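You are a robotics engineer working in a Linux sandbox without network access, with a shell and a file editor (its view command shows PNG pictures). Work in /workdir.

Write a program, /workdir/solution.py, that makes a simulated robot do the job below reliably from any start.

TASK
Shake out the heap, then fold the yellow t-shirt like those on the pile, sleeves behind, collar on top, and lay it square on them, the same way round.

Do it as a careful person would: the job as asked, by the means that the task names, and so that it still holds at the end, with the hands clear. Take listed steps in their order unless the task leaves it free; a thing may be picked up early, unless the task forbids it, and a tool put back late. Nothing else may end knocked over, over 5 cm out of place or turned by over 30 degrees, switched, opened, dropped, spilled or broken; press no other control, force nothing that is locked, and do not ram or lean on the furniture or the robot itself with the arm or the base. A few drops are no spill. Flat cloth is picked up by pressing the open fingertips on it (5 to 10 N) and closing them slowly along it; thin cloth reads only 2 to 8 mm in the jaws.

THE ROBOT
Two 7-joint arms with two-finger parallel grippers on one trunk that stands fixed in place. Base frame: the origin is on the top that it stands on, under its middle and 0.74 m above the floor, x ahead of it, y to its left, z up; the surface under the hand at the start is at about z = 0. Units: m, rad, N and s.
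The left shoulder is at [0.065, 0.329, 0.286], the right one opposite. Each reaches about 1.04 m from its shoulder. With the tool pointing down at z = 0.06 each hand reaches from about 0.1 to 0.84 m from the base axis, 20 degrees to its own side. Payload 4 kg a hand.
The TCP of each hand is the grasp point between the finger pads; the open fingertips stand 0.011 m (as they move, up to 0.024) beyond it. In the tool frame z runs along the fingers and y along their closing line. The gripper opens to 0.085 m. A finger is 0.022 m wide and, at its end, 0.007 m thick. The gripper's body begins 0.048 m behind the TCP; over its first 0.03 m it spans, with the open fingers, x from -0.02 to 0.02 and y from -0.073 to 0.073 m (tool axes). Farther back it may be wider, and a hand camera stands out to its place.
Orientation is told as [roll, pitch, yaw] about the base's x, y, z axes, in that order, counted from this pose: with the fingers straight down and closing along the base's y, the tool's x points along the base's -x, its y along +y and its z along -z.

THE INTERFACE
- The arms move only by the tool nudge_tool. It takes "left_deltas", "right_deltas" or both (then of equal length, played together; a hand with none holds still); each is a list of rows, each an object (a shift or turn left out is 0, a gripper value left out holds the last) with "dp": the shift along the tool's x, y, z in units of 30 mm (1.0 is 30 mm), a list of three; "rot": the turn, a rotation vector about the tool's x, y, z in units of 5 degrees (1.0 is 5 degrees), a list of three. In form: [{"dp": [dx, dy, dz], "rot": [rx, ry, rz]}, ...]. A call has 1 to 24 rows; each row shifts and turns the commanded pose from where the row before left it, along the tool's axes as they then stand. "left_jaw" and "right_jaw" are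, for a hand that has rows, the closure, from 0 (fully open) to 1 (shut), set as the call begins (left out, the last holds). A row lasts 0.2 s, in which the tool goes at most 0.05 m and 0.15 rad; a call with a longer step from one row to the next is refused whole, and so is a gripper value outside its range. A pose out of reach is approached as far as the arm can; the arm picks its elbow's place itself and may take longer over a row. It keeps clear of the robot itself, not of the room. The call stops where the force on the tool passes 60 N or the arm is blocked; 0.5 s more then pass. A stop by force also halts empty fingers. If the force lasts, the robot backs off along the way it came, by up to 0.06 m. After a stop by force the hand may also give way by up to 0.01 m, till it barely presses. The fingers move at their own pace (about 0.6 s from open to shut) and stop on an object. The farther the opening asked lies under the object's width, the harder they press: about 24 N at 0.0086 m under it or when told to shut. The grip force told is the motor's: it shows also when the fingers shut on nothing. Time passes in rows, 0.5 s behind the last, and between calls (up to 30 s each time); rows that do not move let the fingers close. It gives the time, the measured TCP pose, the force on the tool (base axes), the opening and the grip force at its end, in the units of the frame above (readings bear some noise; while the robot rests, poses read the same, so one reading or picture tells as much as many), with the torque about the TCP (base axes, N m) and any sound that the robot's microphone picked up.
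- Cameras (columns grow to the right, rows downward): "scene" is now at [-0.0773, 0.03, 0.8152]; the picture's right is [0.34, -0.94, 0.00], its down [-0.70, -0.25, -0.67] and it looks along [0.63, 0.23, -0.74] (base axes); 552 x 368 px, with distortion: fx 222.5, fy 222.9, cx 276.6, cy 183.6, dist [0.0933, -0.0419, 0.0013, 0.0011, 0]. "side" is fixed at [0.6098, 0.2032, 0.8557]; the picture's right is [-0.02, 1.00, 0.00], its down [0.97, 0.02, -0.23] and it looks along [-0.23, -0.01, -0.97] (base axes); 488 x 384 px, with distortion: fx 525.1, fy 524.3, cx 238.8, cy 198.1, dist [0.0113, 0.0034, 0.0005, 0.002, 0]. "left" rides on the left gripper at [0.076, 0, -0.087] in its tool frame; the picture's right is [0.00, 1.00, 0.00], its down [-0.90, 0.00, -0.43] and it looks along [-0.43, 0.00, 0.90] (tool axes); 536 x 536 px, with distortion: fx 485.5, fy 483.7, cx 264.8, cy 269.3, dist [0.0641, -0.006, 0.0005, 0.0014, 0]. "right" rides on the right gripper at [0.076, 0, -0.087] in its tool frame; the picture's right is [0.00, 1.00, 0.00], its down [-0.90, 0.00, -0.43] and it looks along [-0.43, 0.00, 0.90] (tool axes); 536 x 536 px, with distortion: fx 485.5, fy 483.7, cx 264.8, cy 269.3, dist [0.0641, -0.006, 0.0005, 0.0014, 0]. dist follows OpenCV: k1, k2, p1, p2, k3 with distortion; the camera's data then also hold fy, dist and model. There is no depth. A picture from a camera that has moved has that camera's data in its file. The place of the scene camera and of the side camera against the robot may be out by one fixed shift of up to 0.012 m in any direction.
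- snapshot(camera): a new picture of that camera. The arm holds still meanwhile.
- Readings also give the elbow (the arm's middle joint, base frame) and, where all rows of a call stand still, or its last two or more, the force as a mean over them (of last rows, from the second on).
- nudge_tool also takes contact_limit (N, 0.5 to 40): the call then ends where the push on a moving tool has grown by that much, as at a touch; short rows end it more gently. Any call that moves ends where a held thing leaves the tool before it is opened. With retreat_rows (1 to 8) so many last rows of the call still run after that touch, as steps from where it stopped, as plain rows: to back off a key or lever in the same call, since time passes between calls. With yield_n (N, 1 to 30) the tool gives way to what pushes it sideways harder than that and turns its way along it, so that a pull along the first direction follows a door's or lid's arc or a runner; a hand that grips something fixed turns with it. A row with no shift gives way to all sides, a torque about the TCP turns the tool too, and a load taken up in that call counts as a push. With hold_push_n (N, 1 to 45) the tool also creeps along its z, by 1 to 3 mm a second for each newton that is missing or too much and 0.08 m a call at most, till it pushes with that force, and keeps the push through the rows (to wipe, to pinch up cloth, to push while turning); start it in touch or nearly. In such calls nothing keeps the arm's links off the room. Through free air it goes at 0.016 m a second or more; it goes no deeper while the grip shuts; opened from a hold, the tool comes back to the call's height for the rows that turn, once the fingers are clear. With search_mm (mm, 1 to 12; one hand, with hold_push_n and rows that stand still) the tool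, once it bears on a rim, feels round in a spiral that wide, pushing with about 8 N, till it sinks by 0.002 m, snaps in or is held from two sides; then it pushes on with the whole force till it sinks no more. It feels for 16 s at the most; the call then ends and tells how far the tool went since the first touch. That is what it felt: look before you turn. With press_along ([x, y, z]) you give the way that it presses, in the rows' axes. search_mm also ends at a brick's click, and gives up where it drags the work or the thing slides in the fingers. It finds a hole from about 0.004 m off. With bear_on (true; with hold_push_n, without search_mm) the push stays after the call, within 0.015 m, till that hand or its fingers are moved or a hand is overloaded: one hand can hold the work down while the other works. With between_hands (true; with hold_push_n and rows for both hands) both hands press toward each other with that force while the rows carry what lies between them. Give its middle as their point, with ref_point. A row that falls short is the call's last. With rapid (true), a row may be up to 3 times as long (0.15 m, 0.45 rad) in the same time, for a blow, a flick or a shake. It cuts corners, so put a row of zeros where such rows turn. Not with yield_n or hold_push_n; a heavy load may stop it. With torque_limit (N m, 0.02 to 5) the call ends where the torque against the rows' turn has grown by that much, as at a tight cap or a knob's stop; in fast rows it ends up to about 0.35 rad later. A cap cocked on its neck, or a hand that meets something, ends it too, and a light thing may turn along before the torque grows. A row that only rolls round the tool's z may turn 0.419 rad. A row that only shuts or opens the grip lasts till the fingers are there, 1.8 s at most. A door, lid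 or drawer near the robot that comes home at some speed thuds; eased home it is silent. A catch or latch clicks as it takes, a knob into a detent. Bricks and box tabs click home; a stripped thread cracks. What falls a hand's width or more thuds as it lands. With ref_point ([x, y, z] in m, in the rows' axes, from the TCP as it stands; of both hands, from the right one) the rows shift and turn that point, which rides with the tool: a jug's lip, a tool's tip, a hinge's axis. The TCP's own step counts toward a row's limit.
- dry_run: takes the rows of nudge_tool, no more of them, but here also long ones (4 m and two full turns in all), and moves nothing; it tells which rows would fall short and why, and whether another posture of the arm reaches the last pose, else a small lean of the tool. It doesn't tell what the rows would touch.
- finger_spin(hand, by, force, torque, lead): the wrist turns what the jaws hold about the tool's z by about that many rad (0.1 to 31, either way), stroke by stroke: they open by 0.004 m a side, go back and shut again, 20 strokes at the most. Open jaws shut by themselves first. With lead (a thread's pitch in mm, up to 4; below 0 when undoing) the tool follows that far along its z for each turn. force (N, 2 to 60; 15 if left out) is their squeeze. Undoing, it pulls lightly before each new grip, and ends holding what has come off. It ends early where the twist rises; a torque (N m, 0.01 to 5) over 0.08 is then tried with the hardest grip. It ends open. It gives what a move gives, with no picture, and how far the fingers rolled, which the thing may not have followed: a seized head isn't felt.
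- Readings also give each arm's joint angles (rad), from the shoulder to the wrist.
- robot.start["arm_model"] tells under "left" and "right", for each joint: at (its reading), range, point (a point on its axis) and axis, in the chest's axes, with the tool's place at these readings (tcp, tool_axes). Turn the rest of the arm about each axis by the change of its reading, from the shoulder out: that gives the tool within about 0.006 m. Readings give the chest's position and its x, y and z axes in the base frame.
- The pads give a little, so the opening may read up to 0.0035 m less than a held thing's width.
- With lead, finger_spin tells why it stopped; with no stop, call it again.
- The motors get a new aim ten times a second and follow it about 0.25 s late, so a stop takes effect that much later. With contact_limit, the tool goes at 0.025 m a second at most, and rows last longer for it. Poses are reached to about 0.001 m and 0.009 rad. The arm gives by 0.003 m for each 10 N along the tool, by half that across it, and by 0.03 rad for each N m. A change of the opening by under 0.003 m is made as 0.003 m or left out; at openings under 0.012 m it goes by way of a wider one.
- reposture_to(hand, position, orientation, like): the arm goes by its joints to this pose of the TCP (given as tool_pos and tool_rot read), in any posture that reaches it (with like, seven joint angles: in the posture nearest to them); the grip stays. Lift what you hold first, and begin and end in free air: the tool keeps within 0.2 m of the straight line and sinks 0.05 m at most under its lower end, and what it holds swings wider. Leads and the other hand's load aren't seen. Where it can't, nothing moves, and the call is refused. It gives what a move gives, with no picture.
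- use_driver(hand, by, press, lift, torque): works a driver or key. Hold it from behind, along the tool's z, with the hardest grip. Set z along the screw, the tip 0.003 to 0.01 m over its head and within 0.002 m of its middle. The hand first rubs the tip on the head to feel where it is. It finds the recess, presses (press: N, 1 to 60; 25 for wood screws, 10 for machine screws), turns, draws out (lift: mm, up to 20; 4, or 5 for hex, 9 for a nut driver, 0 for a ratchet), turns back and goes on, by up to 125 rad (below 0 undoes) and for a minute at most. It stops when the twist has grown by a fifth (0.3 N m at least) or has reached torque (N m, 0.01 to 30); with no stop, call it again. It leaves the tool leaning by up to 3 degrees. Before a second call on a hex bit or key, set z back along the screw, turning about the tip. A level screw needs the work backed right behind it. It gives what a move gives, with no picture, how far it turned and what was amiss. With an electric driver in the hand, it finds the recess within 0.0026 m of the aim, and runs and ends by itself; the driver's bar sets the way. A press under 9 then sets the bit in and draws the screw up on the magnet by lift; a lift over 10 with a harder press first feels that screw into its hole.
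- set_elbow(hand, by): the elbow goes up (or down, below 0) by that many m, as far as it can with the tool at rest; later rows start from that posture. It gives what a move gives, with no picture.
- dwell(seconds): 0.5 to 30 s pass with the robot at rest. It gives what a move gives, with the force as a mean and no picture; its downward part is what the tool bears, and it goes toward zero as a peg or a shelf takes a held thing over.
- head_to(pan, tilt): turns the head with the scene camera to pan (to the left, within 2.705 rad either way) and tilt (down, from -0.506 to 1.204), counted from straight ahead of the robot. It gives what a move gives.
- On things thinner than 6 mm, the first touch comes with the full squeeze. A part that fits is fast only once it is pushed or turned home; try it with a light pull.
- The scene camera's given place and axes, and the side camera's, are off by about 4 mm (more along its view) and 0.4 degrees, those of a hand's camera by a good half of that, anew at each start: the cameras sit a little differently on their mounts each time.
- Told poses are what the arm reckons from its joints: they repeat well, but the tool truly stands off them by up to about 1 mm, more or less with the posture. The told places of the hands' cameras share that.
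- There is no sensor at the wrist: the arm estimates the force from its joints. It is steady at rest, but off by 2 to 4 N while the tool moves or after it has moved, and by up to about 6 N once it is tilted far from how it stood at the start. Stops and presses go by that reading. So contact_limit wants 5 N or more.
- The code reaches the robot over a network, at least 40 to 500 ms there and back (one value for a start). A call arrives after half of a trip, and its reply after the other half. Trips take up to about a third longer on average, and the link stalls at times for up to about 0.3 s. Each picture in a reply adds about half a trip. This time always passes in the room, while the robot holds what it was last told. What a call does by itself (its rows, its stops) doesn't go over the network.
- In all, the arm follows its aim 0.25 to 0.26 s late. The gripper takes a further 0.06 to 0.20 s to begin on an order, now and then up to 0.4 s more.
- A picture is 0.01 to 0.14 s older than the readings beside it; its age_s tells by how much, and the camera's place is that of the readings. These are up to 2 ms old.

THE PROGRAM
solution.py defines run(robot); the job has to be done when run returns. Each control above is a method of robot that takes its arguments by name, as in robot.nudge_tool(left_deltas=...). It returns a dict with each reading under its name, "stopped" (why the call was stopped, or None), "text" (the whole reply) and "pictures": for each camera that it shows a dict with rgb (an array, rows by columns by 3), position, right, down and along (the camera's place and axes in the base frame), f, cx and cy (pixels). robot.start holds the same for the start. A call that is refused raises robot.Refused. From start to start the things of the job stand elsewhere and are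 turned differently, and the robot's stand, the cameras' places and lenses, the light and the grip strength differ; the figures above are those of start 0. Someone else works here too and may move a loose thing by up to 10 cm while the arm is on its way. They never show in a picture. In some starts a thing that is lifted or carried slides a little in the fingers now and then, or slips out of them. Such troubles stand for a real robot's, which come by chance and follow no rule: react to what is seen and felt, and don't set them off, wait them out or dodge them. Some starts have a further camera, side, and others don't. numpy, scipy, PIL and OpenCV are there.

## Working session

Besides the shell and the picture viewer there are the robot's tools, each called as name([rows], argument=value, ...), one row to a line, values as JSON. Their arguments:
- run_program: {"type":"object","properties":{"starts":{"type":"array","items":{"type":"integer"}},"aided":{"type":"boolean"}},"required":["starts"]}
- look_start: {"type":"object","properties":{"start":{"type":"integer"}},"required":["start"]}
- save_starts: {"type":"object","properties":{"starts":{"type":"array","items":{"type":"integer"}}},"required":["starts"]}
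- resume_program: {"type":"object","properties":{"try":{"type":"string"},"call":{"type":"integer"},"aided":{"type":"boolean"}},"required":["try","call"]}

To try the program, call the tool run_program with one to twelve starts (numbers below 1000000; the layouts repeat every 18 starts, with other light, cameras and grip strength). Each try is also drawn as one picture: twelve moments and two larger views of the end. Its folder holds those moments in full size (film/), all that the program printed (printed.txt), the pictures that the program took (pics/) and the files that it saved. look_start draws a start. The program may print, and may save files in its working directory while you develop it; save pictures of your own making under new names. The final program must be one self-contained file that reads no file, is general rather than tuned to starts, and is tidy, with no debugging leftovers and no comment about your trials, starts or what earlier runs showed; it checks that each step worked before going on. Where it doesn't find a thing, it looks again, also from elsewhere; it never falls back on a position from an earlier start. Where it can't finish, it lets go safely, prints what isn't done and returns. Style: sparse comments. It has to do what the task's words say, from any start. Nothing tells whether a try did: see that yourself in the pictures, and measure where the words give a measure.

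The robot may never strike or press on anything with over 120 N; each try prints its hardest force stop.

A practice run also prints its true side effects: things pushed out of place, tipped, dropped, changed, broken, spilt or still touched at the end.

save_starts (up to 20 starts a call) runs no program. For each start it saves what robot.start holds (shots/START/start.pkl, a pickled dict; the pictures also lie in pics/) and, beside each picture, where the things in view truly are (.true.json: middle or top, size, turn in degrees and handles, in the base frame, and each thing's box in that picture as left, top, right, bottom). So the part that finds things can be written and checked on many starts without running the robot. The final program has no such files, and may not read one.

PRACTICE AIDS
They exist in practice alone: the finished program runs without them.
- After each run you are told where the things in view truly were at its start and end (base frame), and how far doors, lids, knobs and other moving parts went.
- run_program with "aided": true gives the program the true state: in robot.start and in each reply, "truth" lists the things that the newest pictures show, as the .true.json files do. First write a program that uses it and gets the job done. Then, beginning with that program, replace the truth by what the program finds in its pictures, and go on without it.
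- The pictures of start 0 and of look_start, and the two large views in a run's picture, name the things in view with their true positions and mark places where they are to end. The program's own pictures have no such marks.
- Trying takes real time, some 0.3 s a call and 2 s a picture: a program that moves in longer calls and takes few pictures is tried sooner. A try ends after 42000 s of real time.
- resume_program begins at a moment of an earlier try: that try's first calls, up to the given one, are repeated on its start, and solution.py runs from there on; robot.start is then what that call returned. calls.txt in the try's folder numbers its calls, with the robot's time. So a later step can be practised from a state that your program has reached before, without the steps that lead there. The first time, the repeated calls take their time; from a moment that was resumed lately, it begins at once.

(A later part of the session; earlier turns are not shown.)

```bash
cd /workdir; mkdir -p dev/v; cat > dev/mont0.py <<'E'
import pickle,numpy as np,cv2,json
ims=[]
for s in range(18):
    d=pickle.load(open(f'shots/{s}/start.pkl','rb'))
    im=d['pictures']['scene']['rgb'][:,:,::-1].copy()
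    print(s,{k:(v['rgb'].shape[:2],round(v['f'])) for k,v in d['pictures'].items()},np.round(d['pictures']['scene']['position'],3),d['left_tool_pos'],d['right_tool_pos'],d['head pan, tilt'] if 'head pan, tilt' in d else '')
    t=json.load(open(f'shots/{s}/pics/000_scene.true.json'))
    for o in (t if isinstance(t,list) else t.get('things',t)): print('    ',o)
    im=cv2.resize(im,(552,368)); cv2.putText(im,str(s),(5,25),0,0.9,(0,0,255),2)
    ims.append(im)
for k in range(2):
    cv2.imwrite(f'dev/v/m{k}.png',np.vstack([np.hstack(ims[9*k+3*r:9*k+3*r+3]) for r in range(3)]))
E
python3 dev/mont0.py
```

```text
0 {'scene': ((368, 552), 222), 'right': ((536, 536), 486), 'left': ((536, 536), 486), 'side': ((384, 488), 525)} [-0.077  0.03   0.815] [0.3953, 0.3741, 0.2977] [0.3763, 0.0007, 0.2723] [0.347, 0.833]
     {'name': 'yellow t-shirt', 'centre': [0.596, 0.236, 0.032], 'corners': [[0.7, 0.207, 0.002], [0.511, 0.325, 0.003], [0.488, 0.272, 0.004], [0.66, 0.127, 0.008]], 'top_z': 0.111, 'own_corners': [[0.518, 0.221, 0.001], [0.588, 0.239, 0.001], [0.659, 0.146, 0.001], [0.53, 0.305, 0.001]], 'lies_open': 0.21, 'neck': [0.682, 0.226, 0.005], 'box': [262, 165, 311, 203]}
     {'name': 'folded blue t-shirt', 'centre': [0.349, -0.026, 0.041], 'size': [0.189, 0.229, 0.021], 'yaw': -63.0, 'tilt': 0, 'foot_top_z': [0.031, 0.052], 'box': [304, 219, 367, 280]}
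     {'name': 'folded red t-shirt', 'centre': [0.352, -0.033, 0.02], 'size': [0.189, 0.229, 0.021], 'yaw': -65.0, 'tilt': 0, 'foot_top_z': [0.008, 0.032], 'box': [306, 236, 366, 283]}
     {'name': 'washing board', 'centre': [0.351, -0.028, 0.005], 'size': [0.22, 0.27, 0.01], 'yaw': -64.0, 'tilt': 0, 'foot_top_z': [0.0, 0.01], 'box': [297, 217, 376, 294]}
     {'name': 'purple towel', 'centre': [0.598, 0.523, 0.016], 'corners': [[0.693, 0.419, 0.012], [0.684, 0.628, 0.001], [0.509, 0.628, 0.001], [0.518, 0.407, 0.001]], 'top_z': 0.049, 'own_corners': [[0.53, 0.397, 0.001], [0.693, 0.419, 0.012], [0.653, 0.626, 0.001], [0.509, 0.628, 0.001]], 'lies_open': 0.29, 'box': [205, 155, 259, 191]}
1 {'scene': ((368, 552), 268), 'right': ((536, 536), 486), 'left': ((536, 536), 486), 'side': ((384, 488), 525)} [-0.088  0.019  0.799] [0.4628, 0.2845, 0.2856] [0.4459, -0.1123, 0.3332] [0.253, 1.026]
     {'name': 'yellow t-shirt', 'centre': [0.505, 0.145, 0.032], 'corners': [[0.519, 0.037, 0.002], [0.553, 0.257, 0.003], [0.495, 0.257, 0.004], [0.43, 0.042, 0.008]], 'top_z': 0.111, 'own_corners': [[0.46, 0.21, 0.001], [0.505, 0.152, 0.001], [0.447, 0.051, 0.001], [0.542, 0.232, 0.001]], 'lies_open': 0.2, 'neck': [0.53, 0.061, 0.005], 'box': [253, 125, 315, 178]}
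     {'name': 'purple towel', 'centre': [0.722, 0.301, 0.016], 'corners': [[0.716, 0.16, 0.012], [0.857, 0.315, 0.001], [0.733, 0.438, 0.001], [0.583, 0.275, 0.001]], 'top_z': 0.049, 'own_corners': [[0.585, 0.259, 0.001], [0.716, 0.16, 0.012], [0.833, 0.335, 0.001], [0.733, 0.438, 0.001]], 'lies_open': 0.29, 'box': [228, 79, 292, 133]}
     {'name': 'folded blue t-shirt', 'centre': [0.195, 0.133, 0.041], 'size': [0.189, 0.229, 0.021], 'yaw': -115.0, 'tilt': 0, 'foot_top_z': [0.031, 0.052], 'box': [218, 192, 306, 276]}
     {'name': 'folded red t-shirt', 'centre': [0.195, 0.128, 0.02], 'size': [0.189, 0.229, 0.021], 'yaw': -116.0, 'tilt': 0, 'foot_top_z': [0.008, 0.032], 'box': [219, 229, 306, 279]}
     {'name': 'washing board', 'centre': [0.194, 0.131, 0.005], 'size': [0.22, 0.27, 0.01], 'yaw': -116.0, 'tilt': 0, 'foot_top_z': [0.0, 0.01], 'box': [206, 184, 319, 296]}
2 {'scene': ((368, 552), 254), 'right': ((536, 536), 486), 'left': ((536, 536), 486), 'side': ((384, 488), 525)} [-0.086 -0.023  0.802] [0.5418, -0.0423, 0.2843] [0.3865, -0.3824, 0.3237] [-0.304, 0.997]
     {'name': 'yellow t-shirt', 'centre': [0.588, -0.22, 0.032], 'corners': [[0.554, -0.323, 0.002], [0.681, -0.14, 0.003], [0.629, -0.115, 0.004], [0.476, -0.279, 0.008]], 'top_z': 0.111, 'own_corners': [[0.577, -0.142, 0.001], [0.591, -0.213, 0.001], [0.495, -0.279, 0.001], [0.66, -0.158, 0.001]], 'lies_open': 0.21, 'neck': [0.574, -0.306, 0.005], 'box': [245, 118, 300, 163]}
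     {'name': 'folded blue t-shirt', 'centre': [0.296, -0.019, 0.041], 'size': [0.189, 0.229, 0.021], 'yaw': 156.0, 'tilt': 0, 'foot_top_z': [0.031, 0.052], 'box': [201, 190, 275, 247]}
     {'name': 'folded red t-shirt', 'centre': [0.295, -0.017, 0.02], 'size': [0.189, 0.229, 0.021], 'yaw': 154.0, 'tilt': 0, 'foot_top_z': [0.008, 0.032], 'box': [202, 208, 274, 251]}
     {'name': 'washing board', 'centre': [0.293, -0.019, 0.005], 'size': [0.22, 0.27, 0.01], 'yaw': 155.0, 'tilt': 0, 'foot_top_z': [0.0, 0.01], 'box': [192, 188, 284, 259]}
3 {'scene': ((368, 552), 253), 'right': ((536, 536), 486), 'left': ((536, 536), 486), 'side': ((384, 488), 525)} [-0.088  0.024  0.8  ] [0.4801, 0.4033, 0.3691] [0.4478, -0.1034, 0.2937] [0.33, 1.016]
     {'name': 'yellow t-shirt', 'centre': [0.502, 0.165, 0.032], 'corners': [[0.594, 0.107, 0.002], [0.446, 0.273, 0.003], [0.409, 0.229, 0.004], [0.533, 0.041, 0.008]], 'top_z': 0.111, 'own_corners': [[0.423, 0.171, 0.001], [0.496, 0.169, 0.001], [0.537, 0.06, 0.001], [0.459, 0.249, 0.001]], 'lies_open': 0.2, 'neck': [0.582, 0.13, 0.005], 'box': [260, 130, 325, 177]}
     {'name': 'folded blue t-shirt', 'centre': [0.254, -0.148, 0.041], 'size': [0.189, 0.229, 0.021], 'yaw': -88.0, 'tilt': 0, 'foot_top_z': [0.031, 0.052], 'box': [333, 204, 401, 284]}
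     {'name': 'folded red t-shirt', 'centre': [0.257, -0.151, 0.02], 'size': [0.189, 0.229, 0.021], 'yaw': -89.0, 'tilt': 0, 'foot_top_z': [0.008, 0.032], 'box': [332, 232, 392, 288]}
     {'name': 'washing board', 'centre': [0.254, -0.15, 0.005], 'size': [0.22, 0.27, 0.01], 'yaw': -89.0, 'tilt': 0, 'foot_top_z': [0.0, 0.01], 'box': [320, 197, 406, 302]}
     {'name': 'purple towel', 'centre': [0.498, 0.424, 0.016], 'corners': [[0.593, 0.319, 0.012], [0.583, 0.528, 0.001], [0.409, 0.528, 0.001], [0.418, 0.307, 0.001]], 'top_z': 0.049, 'own_corners': [[0.43, 0.297, 0.001], [0.593, 0.319, 0.012], [0.553, 0.526, 0.001], [0.409, 0.528, 0.001]], 'lies_open': 0.29, 'box': [195, 118, 262, 168]}
4 {'scene': ((368, 552), 238), 'right': ((536, 536), 486), 'left': ((536, 536), 486), 'side': ((384, 488), 525)} [-0.075  0.016  0.813] [0.4466, 0.3102, 0.2976] [0.4506, -0.0921, 0.2858] [0.192, 0.855]
     {'name': 'yellow t-shirt', 'centre': [0.593, 0.155, 0.032], 'corners': [[0.696, 0.122, 0.002], [0.512, 0.247, 0.003], [0.487, 0.195, 0.004], [0.653, 0.043, 0.008]], 'top_z': 0.111, 'own_corners': [[0.515, 0.143, 0.001], [0.586, 0.158, 0.001], [0.652, 0.062, 0.001], [0.53, 0.226, 0.001]], 'lies_open': 0.21, 'neck': [0.679, 0.141, 0.005], 'box': [251, 163, 302, 204]}
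     {'name': 'folded blue t-shirt', 'centre': [0.332, -0.181, 0.041], 'size': [0.189, 0.229, 0.021], 'yaw': -64.0, 'tilt': 0, 'foot_top_z': [0.031, 0.052], 'box': [323, 221, 399, 291]}
     {'name': 'folded red t-shirt', 'centre': [0.335, -0.188, 0.02], 'size': [0.189, 0.229, 0.021], 'yaw': -66.0, 'tilt': 0, 'foot_top_z': [0.008, 0.032], 'box': [324, 238, 397, 293]}
     {'name': 'washing board', 'centre': [0.333, -0.183, 0.005], 'size': [0.22, 0.27, 0.01], 'yaw': -65.0, 'tilt': 0, 'foot_top_z': [0.0, 0.01], 'box': [312, 217, 410, 308]}
     {'name': 'purple towel', 'centre': [0.598, 0.423, 0.016], 'corners': [[0.693, 0.319, 0.012], [0.684, 0.528, 0.001], [0.509, 0.528, 0.001], [0.518, 0.307, 0.001]], 'top_z': 0.049, 'own_corners': [[0.53, 0.297, 0.001], [0.693, 0.319, 0.012], [0.653, 0.526, 0.001], [0.509, 0.528, 0.001]], 'lies_open': 0.29, 'box': [187, 158, 246, 197]}
5 {'scene': ((368, 552), 246), 'right': ((536, 536), 486), 'left': ((536, 536), 486), 'side': ((384, 488), 511)} [-0.083  0.021  0.804] [0.4833, 0.3591, 0.334] [0.376, -0.014, 0.2673] [0.265, 0.96]
     {'name': 'yellow t-shirt', 'centre': [0.435, 0.199, 0.032], 'corners': [[0.538, 0.164, 0.002], [0.355, 0.291, 0.003], [0.33, 0.239, 0.004], [0.494, 0.086, 0.008]], 'top_z': 0.111, 'own_corners': [[0.357, 0.187, 0.001], [0.428, 0.201, 0.001], [0.494, 0.105, 0.001], [0.373, 0.27, 0.001]], 'lies_open': 0.2, 'neck': [0.521, 0.184, 0.005], 'box': [238, 162, 300, 211]}
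     {'name': 'folded blue t-shirt', 'centre': [0.224, -0.115, 0.041], 'size': [0.189, 0.229, 0.021], 'yaw': -103.0, 'tilt': 0, 'foot_top_z': [0.031, 0.052], 'box': [307, 223, 385, 309]}
     {'name': 'folded red t-shirt', 'centre': [0.224, -0.124, 0.02], 'size': [0.189, 0.229, 0.021], 'yaw': -104.0, 'tilt': 0, 'foot_top_z': [0.008, 0.032], 'box': [307, 253, 383, 313]}
     {'name': 'washing board', 'centre': [0.224, -0.118, 0.005], 'size': [0.22, 0.27, 0.01], 'yaw': -104.0, 'tilt': 0, 'foot_top_z': [0.0, 0.01], 'box': [294, 214, 393, 329]}
     {'name': 'purple towel', 'centre': [0.498, 0.474, 0.016], 'corners': [[0.593, 0.369, 0.012], [0.583, 0.578, 0.001], [0.409, 0.578, 0.001], [0.418, 0.357, 0.001]], 'top_z': 0.049, 'own_corners': [[0.43, 0.347, 0.001], [0.593, 0.369, 0.012], [0.553, 0.576, 0.001], [0.409, 0.578, 0.001]], 'lies_open': 0.29, 'box': [184, 140, 240, 186]}
6 {'scene': ((368, 552), 221), 'right': ((536, 536), 486), 'left': ((536, 536), 486), 'side': ((384, 488), 525)} [-0.076  0.002  0.81 ] [0.4051, 0.2172, 0.3432] [0.4412, -0.1289, 0.3148] [0.017, 0.888]
     {'name': 'yellow t-shirt', 'centre': [0.563, 0.059, 0.032], 'corners': [[0.663, 0.016, 0.002], [0.491, 0.158, 0.003], [0.461, 0.109, 0.004], [0.612, -0.058, 0.008]], 'top_z': 0.111, 'own_corners': [[0.484, 0.054, 0.001], [0.556, 0.063, 0.001], [0.613, -0.039, 0.001], [0.507, 0.136, 0.001]], 'lies_open': 0.21, 'neck': [0.647, 0.037, 0.005], 'box': [244, 163, 292, 203]}
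     {'name': 'folded blue t-shirt', 'centre': [0.333, -0.216, 0.041], 'size': [0.189, 0.229, 0.021], 'yaw': -77.0, 'tilt': 0, 'foot_top_z': [0.031, 0.052], 'box': [307, 201, 372, 259]}
     {'name': 'folded red t-shirt', 'centre': [0.337, -0.214, 0.02], 'size': [0.189, 0.229, 0.021], 'yaw': -79.0, 'tilt': 0, 'foot_top_z': [0.008, 0.032], 'box': [308, 215, 371, 262]}
     {'name': 'washing board', 'centre': [0.334, -0.218, 0.005], 'size': [0.22, 0.27, 0.01], 'yaw': -78.0, 'tilt': 0, 'foot_top_z': [0.0, 0.01], 'box': [300, 199, 381, 273]}
     {'name': 'purple towel', 'centre': [0.598, 0.323, 0.016], 'corners': [[0.693, 0.219, 0.012], [0.684, 0.428, 0.001], [0.509, 0.428, 0.001], [0.518, 0.207, 0.001]], 'top_z': 0.049, 'own_corners': [[0.53, 0.197, 0.001], [0.693, 0.219, 0.012], [0.653, 0.426, 0.001], [0.509, 0.428, 0.001]], 'lies_open': 0.29, 'box': [183, 160, 238, 197]}
7 {'scene': ((368, 552), 256), 'right': ((536, 536), 486), 'left': ((536, 536), 486), 'side': ((384, 488), 525)} [-0.076  0.006  0.809] [0.4032, 0.2215, 0.304] [0.3607, -0.1064, 0.3674] [0.066, 0.901]
     {'name': 'yellow t-shirt', 'centre': [0.522, 0.073, 0.032], 'corners': [[0.626, 0.042, 0.002], [0.438, 0.162, 0.003], [0.415, 0.109, 0.004], [0.585, -0.038, 0.008]], 'top_z': 0.111, 'own_corners': [[0.444, 0.058, 0.001], [0.515, 0.075, 0.001], [0.584, -0.019, 0.001], [0.457, 0.142, 0.001]], 'lies_open': 0.21, 'neck': [0.608, 0.061, 0.005], 'box': [242, 164, 297, 213]}
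     {'name': 'purple towel', 'centre': [0.548, 0.323, 0.016], 'corners': [[0.643, 0.219, 0.012], [0.634, 0.428, 0.001], [0.459, 0.428, 0.001], [0.468, 0.207, 0.001]], 'top_z': 0.049, 'own_corners': [[0.48, 0.197, 0.001], [0.643, 0.219, 0.012], [0.603, 0.426, 0.001], [0.459, 0.428, 0.001]], 'lies_open': 0.29, 'box': [172, 160, 237, 205]}
     {'name': 'folded blue t-shirt', 'centre': [0.271, -0.216, 0.041], 'size': [0.189, 0.229, 0.021], 'yaw': -80.0, 'tilt': 0, 'foot_top_z': [0.031, 0.052], 'box': [320, 221, 396, 293]}
     {'name': 'folded red t-shirt', 'centre': [0.275, -0.214, 0.02], 'size': [0.189, 0.229, 0.021], 'yaw': -81.0, 'tilt': 0, 'foot_top_z': [0.008, 0.032], 'box': [320, 234, 394, 297]}
     {'name': 'washing board', 'centre': [0.272, -0.218, 0.005], 'size': [0.22, 0.27, 0.01], 'yaw': -80.0, 'tilt': 0, 'foot_top_z': [0.0, 0.01], 'box': [310, 217, 406, 309]}
8 {'scene': ((368, 552), 266), 'right': ((536, 536), 486), 'left': ((536, 536), 486), 'side': ((384, 488), 525)} [-0.076 -0.009  0.811] [0.4465, 0.112, 0.2898] [0.4261, -0.1735, 0.3027] [-0.106, 0.885]
     {'name': 'yellow t-shirt', 'centre': [0.568, -0.01, 0.032], 'corners': [[0.658, -0.071, 0.002], [0.514, 0.1, 0.003], [0.476, 0.057, 0.004], [0.595, -0.135, 0.008]], 'top_z': 0.111, 'own_corners': [[0.489, -0.001, 0.001], [0.561, -0.006, 0.001], [0.599, -0.116, 0.001], [0.526, 0.075, 0.001]], 'lies_open': 0.21, 'neck': [0.646, -0.047, 0.005], 'box': [229, 158, 290, 207]}
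     {'name': 'folded blue t-shirt', 'centre': [0.35, -0.243, 0.041], 'size': [0.189, 0.229, 0.021], 'yaw': -68.0, 'tilt': 0, 'foot_top_z': [0.031, 0.052], 'box': [297, 194, 376, 263]}
     {'name': 'folded red t-shirt', 'centre': [0.354, -0.248, 0.02], 'size': [0.189, 0.229, 0.021], 'yaw': -69.0, 'tilt': 0, 'foot_top_z': [0.008, 0.032], 'box': [298, 218, 375, 267]}
     {'name': 'washing board', 'centre': [0.352, -0.245, 0.005], 'size': [0.22, 0.27, 0.01], 'yaw': -68.0, 'tilt': 0, 'foot_top_z': [0.0, 0.01], 'box': [284, 188, 388, 282]}
     {'name': 'purple towel', 'centre': [0.598, 0.273, 0.016], 'corners': [[0.693, 0.169, 0.012], [0.684, 0.378, 0.001], [0.509, 0.378, 0.001], [0.518, 0.157, 0.001]], 'top_z': 0.049, 'own_corners': [[0.53, 0.147, 0.001], [0.693, 0.169, 0.012], [0.653, 0.376, 0.001], [0.509, 0.378, 0.001]], 'lies_open': 0.29, 'box': [150, 162, 217, 209]}
9 {'scene': ((368, 552), 224), 'right': ((536, 536), 486), 'left': ((536, 536), 486), 'side': ((384, 488), 525)} [-0.076  0.007  0.81 ] [0.4273, 0.1714, 0.3481] [0.5003, -0.212, 0.2623] [0.087, 0.897]
     {'name': 'yellow t-shirt', 'centre': [0.51, 0.068, 0.032], 'corners': [[0.607, 0.019, 0.002], [0.444, 0.171, 0.003], [0.412, 0.123, 0.004], [0.553, -0.052, 0.008]], 'top_z': 0.111, 'own_corners': [[0.431, 0.067, 0.001], [0.504, 0.072, 0.001], [0.555, -0.033, 0.001], [0.459, 0.147, 0.001]], 'lies_open': 0.21, 'neck': [0.593, 0.041, 0.005], 'box': [251, 168, 304, 211]}
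     {'name': 'folded blue t-shirt', 'centre': [0.284, -0.182, 0.041], 'size': [0.189, 0.229, 0.021], 'yaw': -107.0, 'tilt': 0, 'foot_top_z': [0.031, 0.052], 'box': [310, 211, 371, 280]}
     {'name': 'folded red t-shirt', 'centre': [0.283, -0.188, 0.02], 'size': [0.189, 0.229, 0.021], 'yaw': -108.0, 'tilt': 0, 'foot_top_z': [0.008, 0.032], 'box': [309, 234, 370, 283]}
     {'name': 'washing board', 'centre': [0.283, -0.184, 0.005], 'size': [0.22, 0.27, 0.01], 'yaw': -108.0, 'tilt': 0, 'foot_top_z': [0.0, 0.01], 'box': [299, 206, 377, 296]}
     {'name': 'purple towel', 'centre': [0.548, 0.323, 0.016], 'corners': [[0.643, 0.219, 0.012], [0.634, 0.428, 0.001], [0.459, 0.428, 0.001], [0.468, 0.207, 0.001]], 'top_z': 0.049, 'own_corners': [[0.48, 0.197, 0.001], [0.643, 0.219, 0.012], [0.603, 0.426, 0.001], [0.459, 0.428, 0.001]], 'lies_open': 0.29, 'box': [194, 162, 249, 201]}
10 {'scene': ((368, 552), 247), 'right': ((536, 536), 486), 'left': ((536, 536), 486), 'side': ((384, 488), 525)} [-0.074  0.004  0.813] [0.4215, 0.1857, 0.3248] [0.4147, -0.1995, 0.3713] [0.052, 0.86]
     {'name': 'yellow t-shirt', 'centre': [0.595, 0.055, 0.032], 'corners': [[0.682, -0.01, 0.002], [0.547, 0.168, 0.003], [0.507, 0.127, 0.004], [0.616, -0.07, 0.008]], 'top_z': 0.111, 'own_corners': [[0.517, 0.068, 0.001], [0.589, 0.06, 0.001], [0.622, -0.052, 0.001], [0.558, 0.142, 0.001]], 'lies_open': 0.21, 'neck': [0.672, 0.015, 0.005], 'box': [245, 162, 303, 206]}
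     {'name': 'folded blue t-shirt', 'centre': [0.337, -0.235, 0.041], 'size': [0.189, 0.229, 0.021], 'yaw': -72.0, 'tilt': 0, 'foot_top_z': [0.031, 0.052], 'box': [320, 214, 396, 282]}
     {'name': 'folded red t-shirt', 'centre': [0.341, -0.236, 0.02], 'size': [0.189, 0.229, 0.021], 'yaw': -73.0, 'tilt': 0, 'foot_top_z': [0.008, 0.032], 'box': [320, 229, 394, 285]}
     {'name': 'washing board', 'centre': [0.338, -0.237, 0.005], 'size': [0.22, 0.27, 0.01], 'yaw': -73.0, 'tilt': 0, 'foot_top_z': [0.0, 0.01], 'box': [310, 209, 407, 299]}
     {'name': 'purple towel', 'centre': [0.598, 0.323, 0.016], 'corners': [[0.693, 0.219, 0.012], [0.684, 0.428, 0.001], [0.509, 0.428, 0.001], [0.518, 0.207, 0.001]], 'top_z': 0.049, 'own_corners': [[0.53, 0.197, 0.001], [0.693, 0.219, 0.012], [0.653, 0.426, 0.001], [0.509, 0.428, 0.001]], 'lies_open': 0.29, 'box': [178, 164, 239, 205]}
11 {'scene': ((368, 552), 221), 'right': ((536, 536), 486), 'left': ((536, 536), 486), 'side': ((384, 488), 525)} [-0.065  0.009  0.827] [0.4315, 0.1583, 0.2762] [0.434, -0.1524, 0.3208] [0.094, 0.7]
     {'name': 'yellow t-shirt', 'centre': [0.542, 0.046, 0.032], 'corners': [[0.651, 0.041, 0.002], [0.44, 0.112, 0.003], [0.43, 0.055, 0.004], [0.63, -0.046, 0.008]], 'top_z': 0.111, 'own_corners': [[0.47, 0.012, 0.001], [0.535, 0.046, 0.001], [0.625, -0.028, 0.001], [0.463, 0.097, 0.001]], 'lies_open': 0.2, 'neck': [0.629, 0.056, 0.005], 'box': [262, 214, 306, 259]}
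     {'name': 'folded blue t-shirt', 'centre': [0.333, -0.255, 0.041], 'size': [0.189, 0.229, 0.021], 'yaw': -88.0, 'tilt': 0, 'foot_top_z': [0.031, 0.052], 'box': [336, 257, 404, 327]}
     {'name': 'folded red t-shirt', 'centre': [0.337, -0.258, 0.02], 'size': [0.189, 0.229, 0.021], 'yaw': -89.0, 'tilt': 0, 'foot_top_z': [0.008, 0.032], 'box': [336, 266, 403, 332]}
     {'name': 'washing board', 'centre': [0.333, -0.257, 0.005], 'size': [0.22, 0.27, 0.01], 'yaw': -88.0, 'tilt': 0, 'foot_top_z': [0.0, 0.01], 'box': [328, 255, 414, 343]}
     {'name': 'purple towel', 'centre': [0.598, 0.324, 0.016], 'corners': [[0.693, 0.219, 0.012], [0.683, 0.428, 0.001], [0.509, 0.428, 0.001], [0.518, 0.207, 0.001]], 'top_z': 0.049, 'own_corners': [[0.53, 0.197, 0.001], [0.693, 0.219, 0.012], [0.653, 0.426, 0.001], [0.509, 0.428, 0.001]], 'lies_open': 0.29, 'box': [197, 204, 252, 243]}
12 {'scene': ((368, 552), 250), 'right': ((536, 536), 486), 'left': ((536, 536), 486), 'side': ((384, 488), 489)} [-0.082  0.032  0.81 ] [0.4608, 0.3629, 0.3472] [0.372, -0.0556, 0.3548] [0.393, 0.895]
     {'name': 'yellow t-shirt', 'centre': [0.619, 0.149, 0.032], 'corners': [[0.716, 0.1, 0.002], [0.553, 0.252, 0.003], [0.521, 0.205, 0.004], [0.661, 0.029, 0.008]], 'top_z': 0.111, 'own_corners': [[0.54, 0.149, 0.001], [0.613, 0.153, 0.001], [0.664, 0.048, 0.001], [0.568, 0.229, 0.001]], 'lies_open': 0.21, 'neck': [0.702, 0.122, 0.005], 'box': [286, 149, 345, 191]}
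     {'name': 'folded blue t-shirt', 'centre': [0.325, -0.081, 0.041], 'size': [0.189, 0.229, 0.021], 'yaw': -109.0, 'tilt': 0, 'foot_top_z': [0.031, 0.052], 'box': [318, 217, 399, 298]}
     {'name': 'folded red t-shirt', 'centre': [0.324, -0.085, 0.02], 'size': [0.189, 0.229, 0.021], 'yaw': -111.0, 'tilt': 0, 'foot_top_z': [0.008, 0.032], 'box': [318, 253, 398, 302]}
     {'name': 'washing board', 'centre': [0.325, -0.083, 0.005], 'size': [0.22, 0.27, 0.01], 'yaw': -110.0, 'tilt': 0, 'foot_top_z': [0.0, 0.01], 'box': [305, 211, 410, 318]}
     {'name': 'purple towel', 'centre': [0.598, 0.424, 0.016], 'corners': [[0.693, 0.319, 0.012], [0.683, 0.528, 0.001], [0.509, 0.528, 0.001], [0.518, 0.307, 0.001]], 'top_z': 0.049, 'own_corners': [[0.53, 0.297, 0.001], [0.693, 0.319, 0.012], [0.653, 0.526, 0.001], [0.509, 0.528, 0.001]], 'lies_open': 0.29, 'box': [223, 139, 284, 182]}
13 {'scene': ((368, 552), 216), 'right': ((536, 536), 486), 'left': ((536, 536), 486), 'side': ((384, 488), 525)} [-0.086  0.022  0.802] [0.4318, 0.3304, 0.3164] [0.446, -0.1127, 0.3257] [0.293, 0.99]
     {'name': 'yellow t-shirt', 'centre': [0.584, 0.171, 0.032], 'corners': [[0.677, 0.114, 0.002], [0.527, 0.279, 0.003], [0.491, 0.234, 0.004], [0.616, 0.048, 0.008]], 'top_z': 0.111, 'own_corners': [[0.505, 0.177, 0.001], [0.578, 0.175, 0.001], [0.62, 0.066, 0.001], [0.54, 0.254, 0.001]], 'lies_open': 0.21, 'neck': [0.664, 0.137, 0.005], 'box': [265, 132, 317, 170]}
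     {'name': 'folded blue t-shirt', 'centre': [0.357, -0.164, 0.041], 'size': [0.189, 0.229, 0.021], 'yaw': -59.0, 'tilt': 0, 'foot_top_z': [0.031, 0.052], 'box': [329, 184, 396, 243]}
     {'name': 'folded red t-shirt', 'centre': [0.36, -0.172, 0.02], 'size': [0.189, 0.229, 0.021], 'yaw': -61.0, 'tilt': 0, 'foot_top_z': [0.008, 0.032], 'box': [329, 198, 394, 245]}
     {'name': 'washing board', 'centre': [0.358, -0.167, 0.005], 'size': [0.22, 0.27, 0.01], 'yaw': -60.0, 'tilt': 0, 'foot_top_z': [0.0, 0.01], 'box': [319, 181, 404, 256]}
     {'name': 'purple towel', 'centre': [0.598, 0.423, 0.016], 'corners': [[0.693, 0.319, 0.012], [0.684, 0.528, 0.001], [0.509, 0.528, 0.001], [0.518, 0.307, 0.001]], 'top_z': 0.049, 'own_corners': [[0.53, 0.297, 0.001], [0.693, 0.319, 0.012], [0.653, 0.526, 0.001], [0.509, 0.528, 0.001]], 'lies_open': 0.29, 'box': [214, 123, 267, 161]}
14 {'scene': ((368, 552), 236), 'right': ((536, 536), 486), 'left': ((536, 536), 486), 'side': ((384, 488), 525)} [-0.101  0.053  0.804] [0.4337, 0.472, 0.2704] [0.3751, 0.0282, 0.3287] [0.737, 0.967]
     {'name': 'yellow t-shirt', 'centre': [0.479, 0.248, 0.032], 'corners': [[0.585, 0.223, 0.002], [0.391, 0.332, 0.003], [0.37, 0.278, 0.004], [0.548, 0.141, 0.008]], 'top_z': 0.111, 'own_corners': [[0.402, 0.228, 0.001], [0.472, 0.25, 0.001], [0.546, 0.16, 0.001], [0.411, 0.313, 0.001]], 'lies_open': 0.2, 'neck': [0.566, 0.241, 0.005], 'box': [307, 155, 369, 199]}
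     {'name': 'purple towel', 'centre': [0.498, 0.523, 0.016], 'corners': [[0.593, 0.419, 0.012], [0.584, 0.628, 0.001], [0.409, 0.628, 0.001], [0.418, 0.407, 0.001]], 'top_z': 0.049, 'own_corners': [[0.43, 0.397, 0.001], [0.593, 0.419, 0.012], [0.553, 0.626, 0.001], [0.409, 0.628, 0.001]], 'lies_open': 0.29, 'box': [263, 123, 319, 170]}
     {'name': 'folded blue t-shirt', 'centre': [0.223, -0.025, 0.041], 'size': [0.189, 0.229, 0.021], 'yaw': -87.0, 'tilt': 0, 'foot_top_z': [0.031, 0.052], 'box': [326, 234, 410, 327]}
     {'name': 'folded red t-shirt', 'centre': [0.228, -0.027, 0.02], 'size': [0.189, 0.229, 0.021], 'yaw': -88.0, 'tilt': 0, 'foot_top_z': [0.008, 0.032], 'box': [325, 282, 378, 328]}
     {'name': 'washing board', 'centre': [0.224, -0.027, 0.005], 'size': [0.22, 0.27, 0.01], 'yaw': -87.0, 'tilt': 0, 'foot_top_z': [0.0, 0.01], 'box': [311, 225, 419, 346]}
15 {'scene': ((368, 552), 222), 'right': ((536, 536), 486), 'left': ((536, 536), 486), 'side': ((384, 488), 525)} [-0.075  0.026  0.816] [0.403, 0.2204, 0.2767] [0.4255, -0.1746, 0.3654] [0.304, 0.82]
     {'name': 'yellow t-shirt', 'centre': [0.576, 0.07, 0.032], 'corners': [[0.678, 0.032, 0.002], [0.5, 0.165, 0.003], [0.473, 0.115, 0.004], [0.631, -0.045, 0.008]], 'top_z': 0.111, 'own_corners': [[0.498, 0.061, 0.001], [0.569, 0.073, 0.001], [0.631, -0.025, 0.001], [0.517, 0.144, 0.001]], 'lies_open': 0.21, 'neck': [0.662, 0.052, 0.005], 'box': [284, 177, 337, 218]}
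     {'name': 'purple towel', 'centre': [0.598, 0.323, 0.016], 'corners': [[0.693, 0.219, 0.012], [0.684, 0.428, 0.001], [0.509, 0.428, 0.001], [0.518, 0.207, 0.001]], 'top_z': 0.049, 'own_corners': [[0.53, 0.197, 0.001], [0.693, 0.219, 0.012], [0.653, 0.426, 0.001], [0.509, 0.428, 0.001]], 'lies_open': 0.29, 'box': [231, 166, 285, 205]}
     {'name': 'folded blue t-shirt', 'centre': [0.37, -0.275, 0.041], 'size': [0.189, 0.229, 0.021], 'yaw': -65.0, 'tilt': 0, 'foot_top_z': [0.031, 0.052], 'box': [363, 233, 444, 302]}
     {'name': 'folded red t-shirt', 'centre': [0.373, -0.282, 0.02], 'size': [0.189, 0.229, 0.021], 'yaw': -66.0, 'tilt': 0, 'foot_top_z': [0.008, 0.032], 'box': [363, 245, 441, 304]}
     {'name': 'washing board', 'centre': [0.371, -0.277, 0.005], 'size': [0.22, 0.27, 0.01], 'yaw': -66.0, 'tilt': 0, 'foot_top_z': [0.0, 0.01], 'box': [351, 229, 453, 317]}
16 {'scene': ((368, 552), 227), 'right': ((536, 536), 486), 'left': ((536, 536), 486), 'side': ((384, 488), 525)} [-0.079 -0.032  0.813] [0.3604, 0.1087, 0.3655] [0.4633, -0.2841, 0.3636] [-0.374, 0.855]
     {'name': 'yellow t-shirt', 'centre': [0.616, -0.087, 0.032], 'corners': [[0.717, -0.126, 0.002], [0.54, 0.009, 0.003], [0.512, -0.041, 0.004], [0.669, -0.202, 0.008]], 'top_z': 0.111, 'own_corners': [[0.537, -0.095, 0.001], [0.609, -0.084, 0.001], [0.669, -0.183, 0.001], [0.557, -0.012, 0.001]], 'lies_open': 0.2, 'neck': [0.7, -0.106, 0.005], 'box': [212, 167, 255, 209]}
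     {'name': 'folded blue t-shirt', 'centre': [0.362, -0.233, 0.041], 'size': [0.189, 0.229, 0.021], 'yaw': -109.0, 'tilt': 0, 'foot_top_z': [0.031, 0.052], 'box': [260, 196, 309, 246]}
     {'name': 'folded red t-shirt', 'centre': [0.361, -0.238, 0.02], 'size': [0.189, 0.229, 0.021], 'yaw': -110.0, 'tilt': 0, 'foot_top_z': [0.008, 0.032], 'box': [264, 205, 309, 249]}
     {'name': 'washing board', 'centre': [0.362, -0.235, 0.005], 'size': [0.22, 0.27, 0.01], 'yaw': -109.0, 'tilt': 0, 'foot_top_z': [0.0, 0.01], 'box': [256, 195, 317, 257]}
17 {'scene': ((368, 552), 245), 'right': ((536, 536), 486), 'left': ((536, 536), 486), 'side': ((384, 488), 525)} [-0.067  0.01   0.824] [0.4408, 0.1318, 0.3353] [0.445, -0.3115, 0.3202] [0.112, 0.735]
     {'name': 'yellow t-shirt', 'centre': [0.545, -0.063, 0.032], 'corners': [[0.651, -0.091, 0.002], [0.459, 0.023, 0.003], [0.438, -0.03, 0.004], [0.611, -0.172, 0.008]], 'top_z': 0.111, 'own_corners': [[0.468, -0.081, 0.001], [0.538, -0.061, 0.001], [0.61, -0.153, 0.001], [0.479, 0.004, 0.001]], 'lies_open': 0.2, 'neck': [0.632, -0.073, 0.005], 'box': [290, 206, 340, 254]}
     {'name': 'folded blue t-shirt', 'centre': [0.363, -0.31, 0.041], 'size': [0.189, 0.229, 0.021], 'yaw': -112.0, 'tilt': 0, 'foot_top_z': [0.031, 0.052], 'box': [357, 245, 427, 325]}
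     {'name': 'folded red t-shirt', 'centre': [0.361, -0.312, 0.02], 'size': [0.189, 0.229, 0.021], 'yaw': -113.0, 'tilt': 0, 'foot_top_z': [0.008, 0.032], 'box': [355, 274, 416, 329]}
     {'name': 'washing board', 'centre': [0.362, -0.312, 0.005], 'size': [0.22, 0.27, 0.01], 'yaw': -113.0, 'tilt': 0, 'foot_top_z': [0.0, 0.01], 'box': [343, 239, 432, 346]}
     {'name': 'purple towel', 'centre': [0.598, 0.223, 0.016], 'corners': [[0.693, 0.119, 0.012], [0.684, 0.328, 0.001], [0.509, 0.328, 0.001], [0.518, 0.107, 0.001]], 'top_z': 0.049, 'own_corners': [[0.53, 0.097, 0.001], [0.693, 0.119, 0.012], [0.653, 0.326, 0.001], [0.509, 0.328, 0.001]], 'lies_open': 0.29, 'box': [215, 195, 273, 237]}
```

View /workdir/dev/v/m0.png

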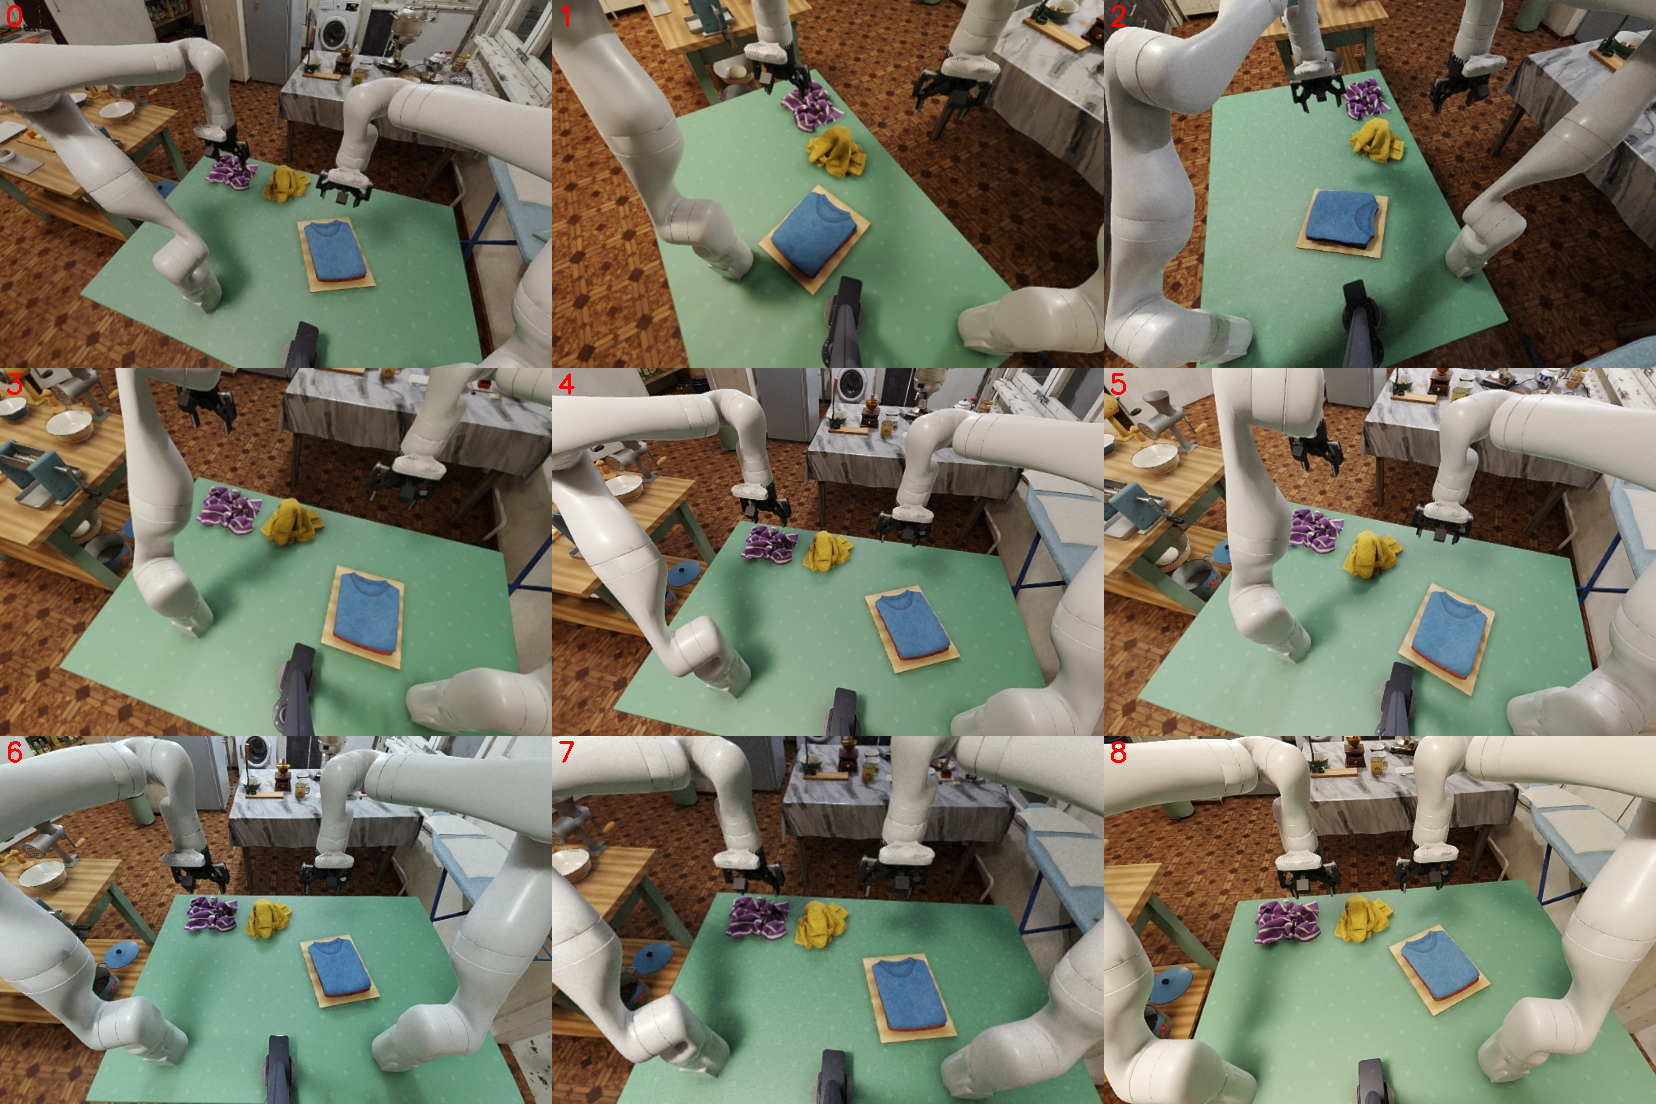

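View /workdir/dev/v/m1.png

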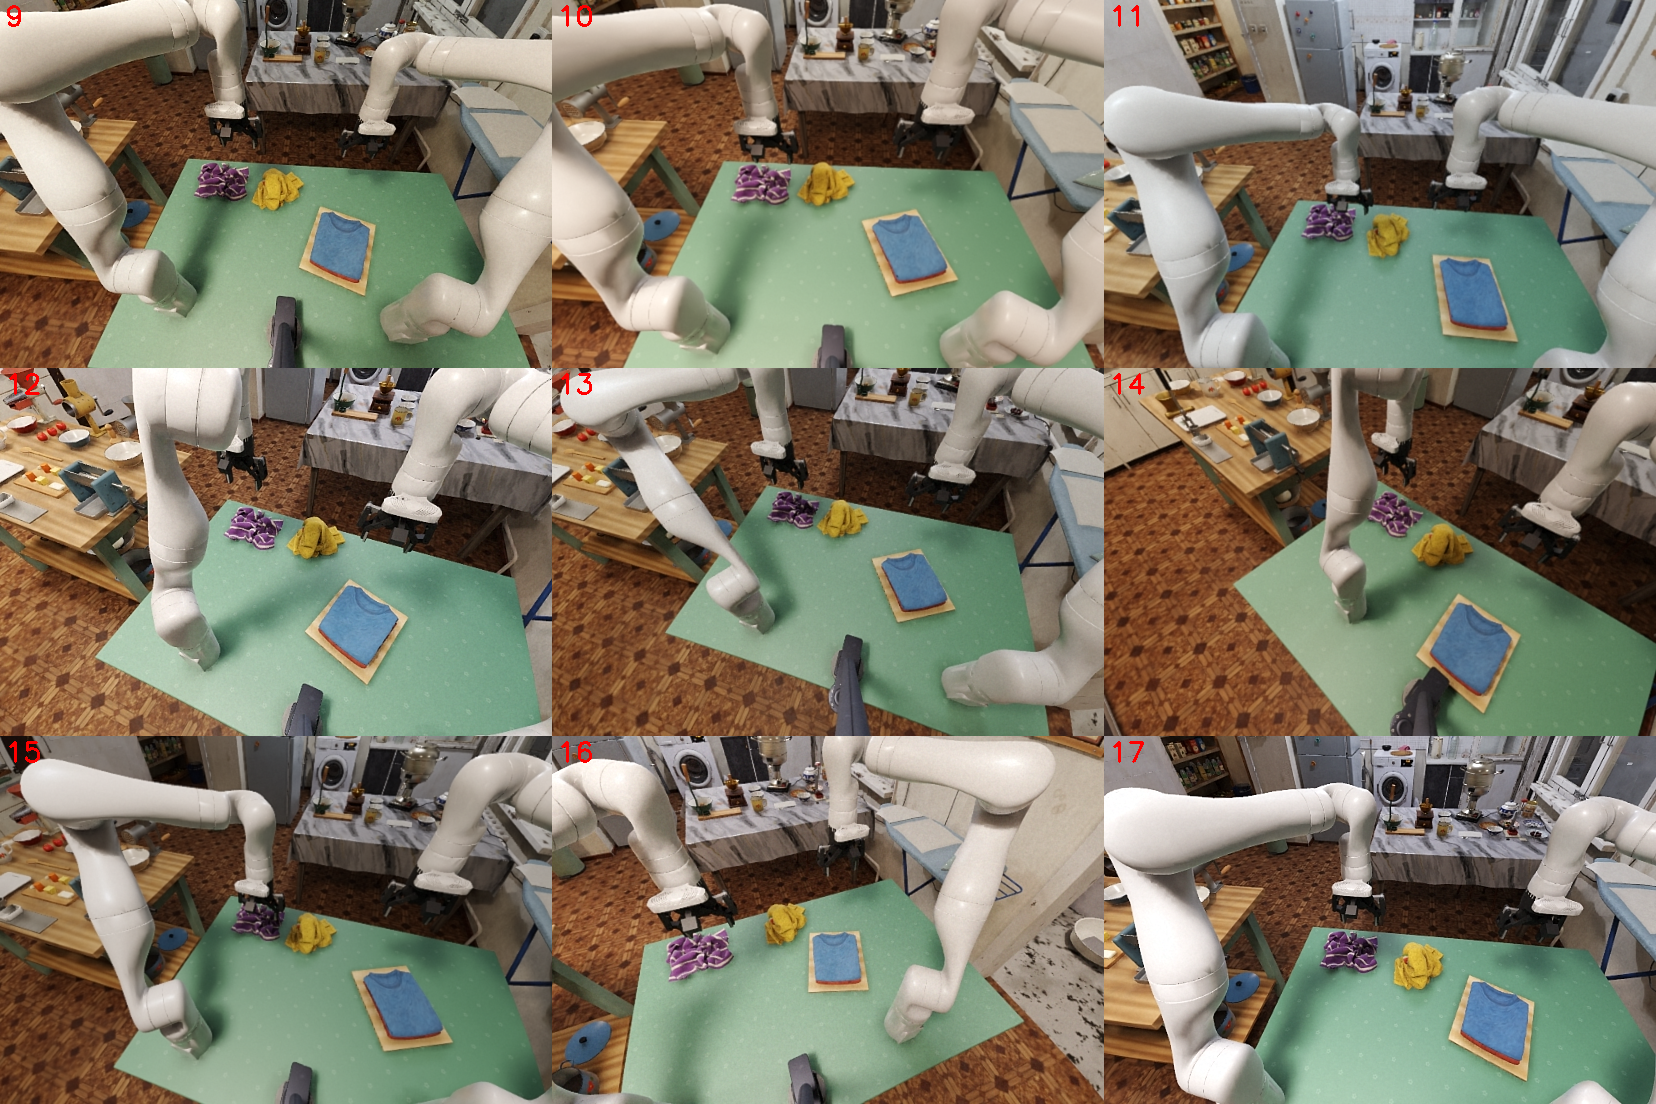

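```bash
cd /workdir; cat > solution.py <<'E'
import numpy as np, time, os, sys
def run(robot):
    print(os.getcwd(), os.listdir('.'), sys.version, [a for a in dir(robot) if not a.startswith('_')])
    print(os.path.exists('/workdir/dev/mont0.py'))
    t=time.time()
    r=robot.nudge_tool(left_deltas=[{"dp":[0,0,-1]}]*4)
    print(time.time()-t, r['text'], list(r['pictures']), [k for k in r]); t=time.time()
    r=robot.nudge_tool(left_deltas=[{"dp":[0,0,0]}]*24)
    print(time.time()-t, r['text'], list(r['pictures'])); t=time.time()
    r=robot.snapshot(camera='left')
    print(time.time()-t, r['text'], list(r['pictures'])); t=time.time()
    r=robot.dry_run(left_deltas=[{"dp":[0,0,-30]}])
    print(time.time()-t, r); t=time.time()
    r=robot.head_to(pan=0.3,tilt=1.1)
    print(time.time()-t, r['text'], list(r['pictures'])); t=time.time()
    print(r.get('truth'))
E
```

```text
(no output)
```

run_program(starts=[0], aided=true)

```text
start 0: the program ran to its end; ended at 9 s after 5 calls; force stops 0; side effects: none; picture: runs/002_start0/film.png
truly, at the start (base frame, m): yellow t-shirt middle [0.596, 0.236, 0.032], its own corners (two of the hem, then the upper outer ends) [[0.518, 0.221, 0.001], [0.588, 0.239, 0.001], [0.659, 0.146, 0.001], [0.53, 0.305, 0.001]], the middle of its top edge [0.682, 0.226, 0.005], 21% lying open; folded blue t-shirt middle [0.349, -0.026, 0.041], turned -63.0 degrees; folded red t-shirt middle [0.352, -0.033, 0.02], turned -65.0 degrees; washing board middle [0.351, -0.028, 0.005], turned -64.0 degrees; purple towel middle [0.598, 0.523, 0.016], its own corners [[0.53, 0.397, 0.001], [0.693, 0.419, 0.012], [0.653, 0.626, 0.001], [0.509, 0.628, 0.001]], 29% lying open
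truly, at the end (base frame, m): yellow t-shirt middle [0.596, 0.236, 0.032], its own corners (two of the hem, then the upper outer ends) [[0.518, 0.221, 0.001], [0.588, 0.239, 0.001], [0.659, 0.146, 0.001], [0.53, 0.305, 0.001]], the middle of its top edge [0.682, 0.226, 0.005], 21% lying open; folded blue t-shirt middle [0.349, -0.026, 0.041], turned -63.0 degrees; folded red t-shirt middle [0.352, -0.033, 0.02], turned -65.0 degrees; washing board middle [0.351, -0.028, 0.005], turned -64.0 degrees
: 'row 1 (row 1: joint 6, 7 at its end (1 is at the shoulder); short by 0.78 m and 0.017 rad; no clear posture reaches the last pose from here)', 'truth': [{'name': 'yellow t-shirt', 'centre': [0.596, 0.236, 0.032], 'corners': [[0.7, 0.207, 0.002], [0.511, 0.325, 0.003], [0.488, 0.272, 0.004], [0.66, 0.127, 0.008]], 'top_z': 0.111, 'own_corners': [[0.518, 0.221, 0.001], [0.588, 0.239, 0.001], [0.659, 0.146, 0.001], [0.53, 0.305, 0.001]], 'lies_open': 0.21, 'neck': [0.682, 0.226, 0.005]}, {'name': 'folded blue t-shirt', 'centre': [0.349, -0.026, 0.041], 'size': [0.189, 0.229, 0.021], 'yaw': -63.0, 'tilt': 0, 'foot_top_z': [0.031, 0.052]}, {'name': 'folded red t-shirt', 'centre': [0.352, -0.033, 0.02], 'size': [0.189, 0.229, 0.021], 'yaw': -65.0, 'tilt': 0, 'foot_top_z': [0.008, 0.032]}, {'name': 'washing board', 'centre': [0.351, -0.028, 0.005], 'size': [0.22, 0.27, 0.01], 'yaw': -64.0, 'tilt': 0, 'foot_top_z': [0.0, 0.01]}], 'pictures': {}}
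2.5818519592285156 time: 8.7
left_tool_pos: [0.3947, 0.3746, 0.4173]
left_tool_rot: [-0.002, -0.003, -0.002]
left_force: [1.4, 1.0, -0.4]
left_torque: [-0.07, 0.11, -0.06]
left_grip_width: 0.0853
left_finger_force: 0.0
left_joint angles: [1.834, -0.494, 1.307, 1.477, 0.487, 1.775, 2.69]
left_elbow: [0.1201, 0.515, 0.6589]
right_tool_pos: [0.3763, 0.0007, 0.2722]
right_tool_rot: [-0.004, 0.0, 0.002]
right_force: [0.2, 0.1, 0.0]
right_torque: [-0.01, 0.05, 0.02]
right_grip_width: 0.0853
right_finger_force: 0.1
right_joint angles: [0.801, 0.386, -0.007, 1.489, 0.005, 1.269, 2.334]
right_elbow: [0.1739, -0.22, 0.6759]
chest position: [0.0001, -0.0001, 0.2857]
chest axes: [[1.0, 0.0, 0.0], [0.0, 1.0, 0.0], [0.0, 0.0, 1.0]]
head pan, tilt: [0.302, 1.101] []
[{'name': 'yellow t-shirt', 'centre': [0.596, 0.236, 0.032], 'corners': [[0.7, 0.207, 0.002], [0.511, 0.325, 0.003], [0.488, 0.272, 0.004], [0.66, 0.127, 0.008]], 'top_z': 0.111, 'own_corners': [[0.518, 0.221, 0.001], [0.588, 0.239, 0.001], [0.659, 0.146, 0.001], [0.53, 0.305, 0.001]], 'lies_open': 0.21, 'neck': [0.682, 0.226, 0.005]}, {'name': 'folded blue t-shirt', 'centre': [0.349, -0.026, 0.041], 'size': [0.189, 0.229, 0.021], 'yaw': -63.0, 'tilt': 0, 'foot_top_z': [0.031, 0.052]}, {'name': 'folded red t-shirt', 'centre': [0.352, -0.033, 0.02], 'size': [0.189, 0.229, 0.021], 'yaw': -65.0, 'tilt': 0, 'foot_top_z': [0.008, 0.032]}, {'name': 'washing board', 'centre': [0.351, -0.028, 0.005], 'size': [0.22, 0.27, 0.01], 'yaw': -64.0, 'tilt': 0, 'foot_top_z': [0.0, 0.01]}]
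```

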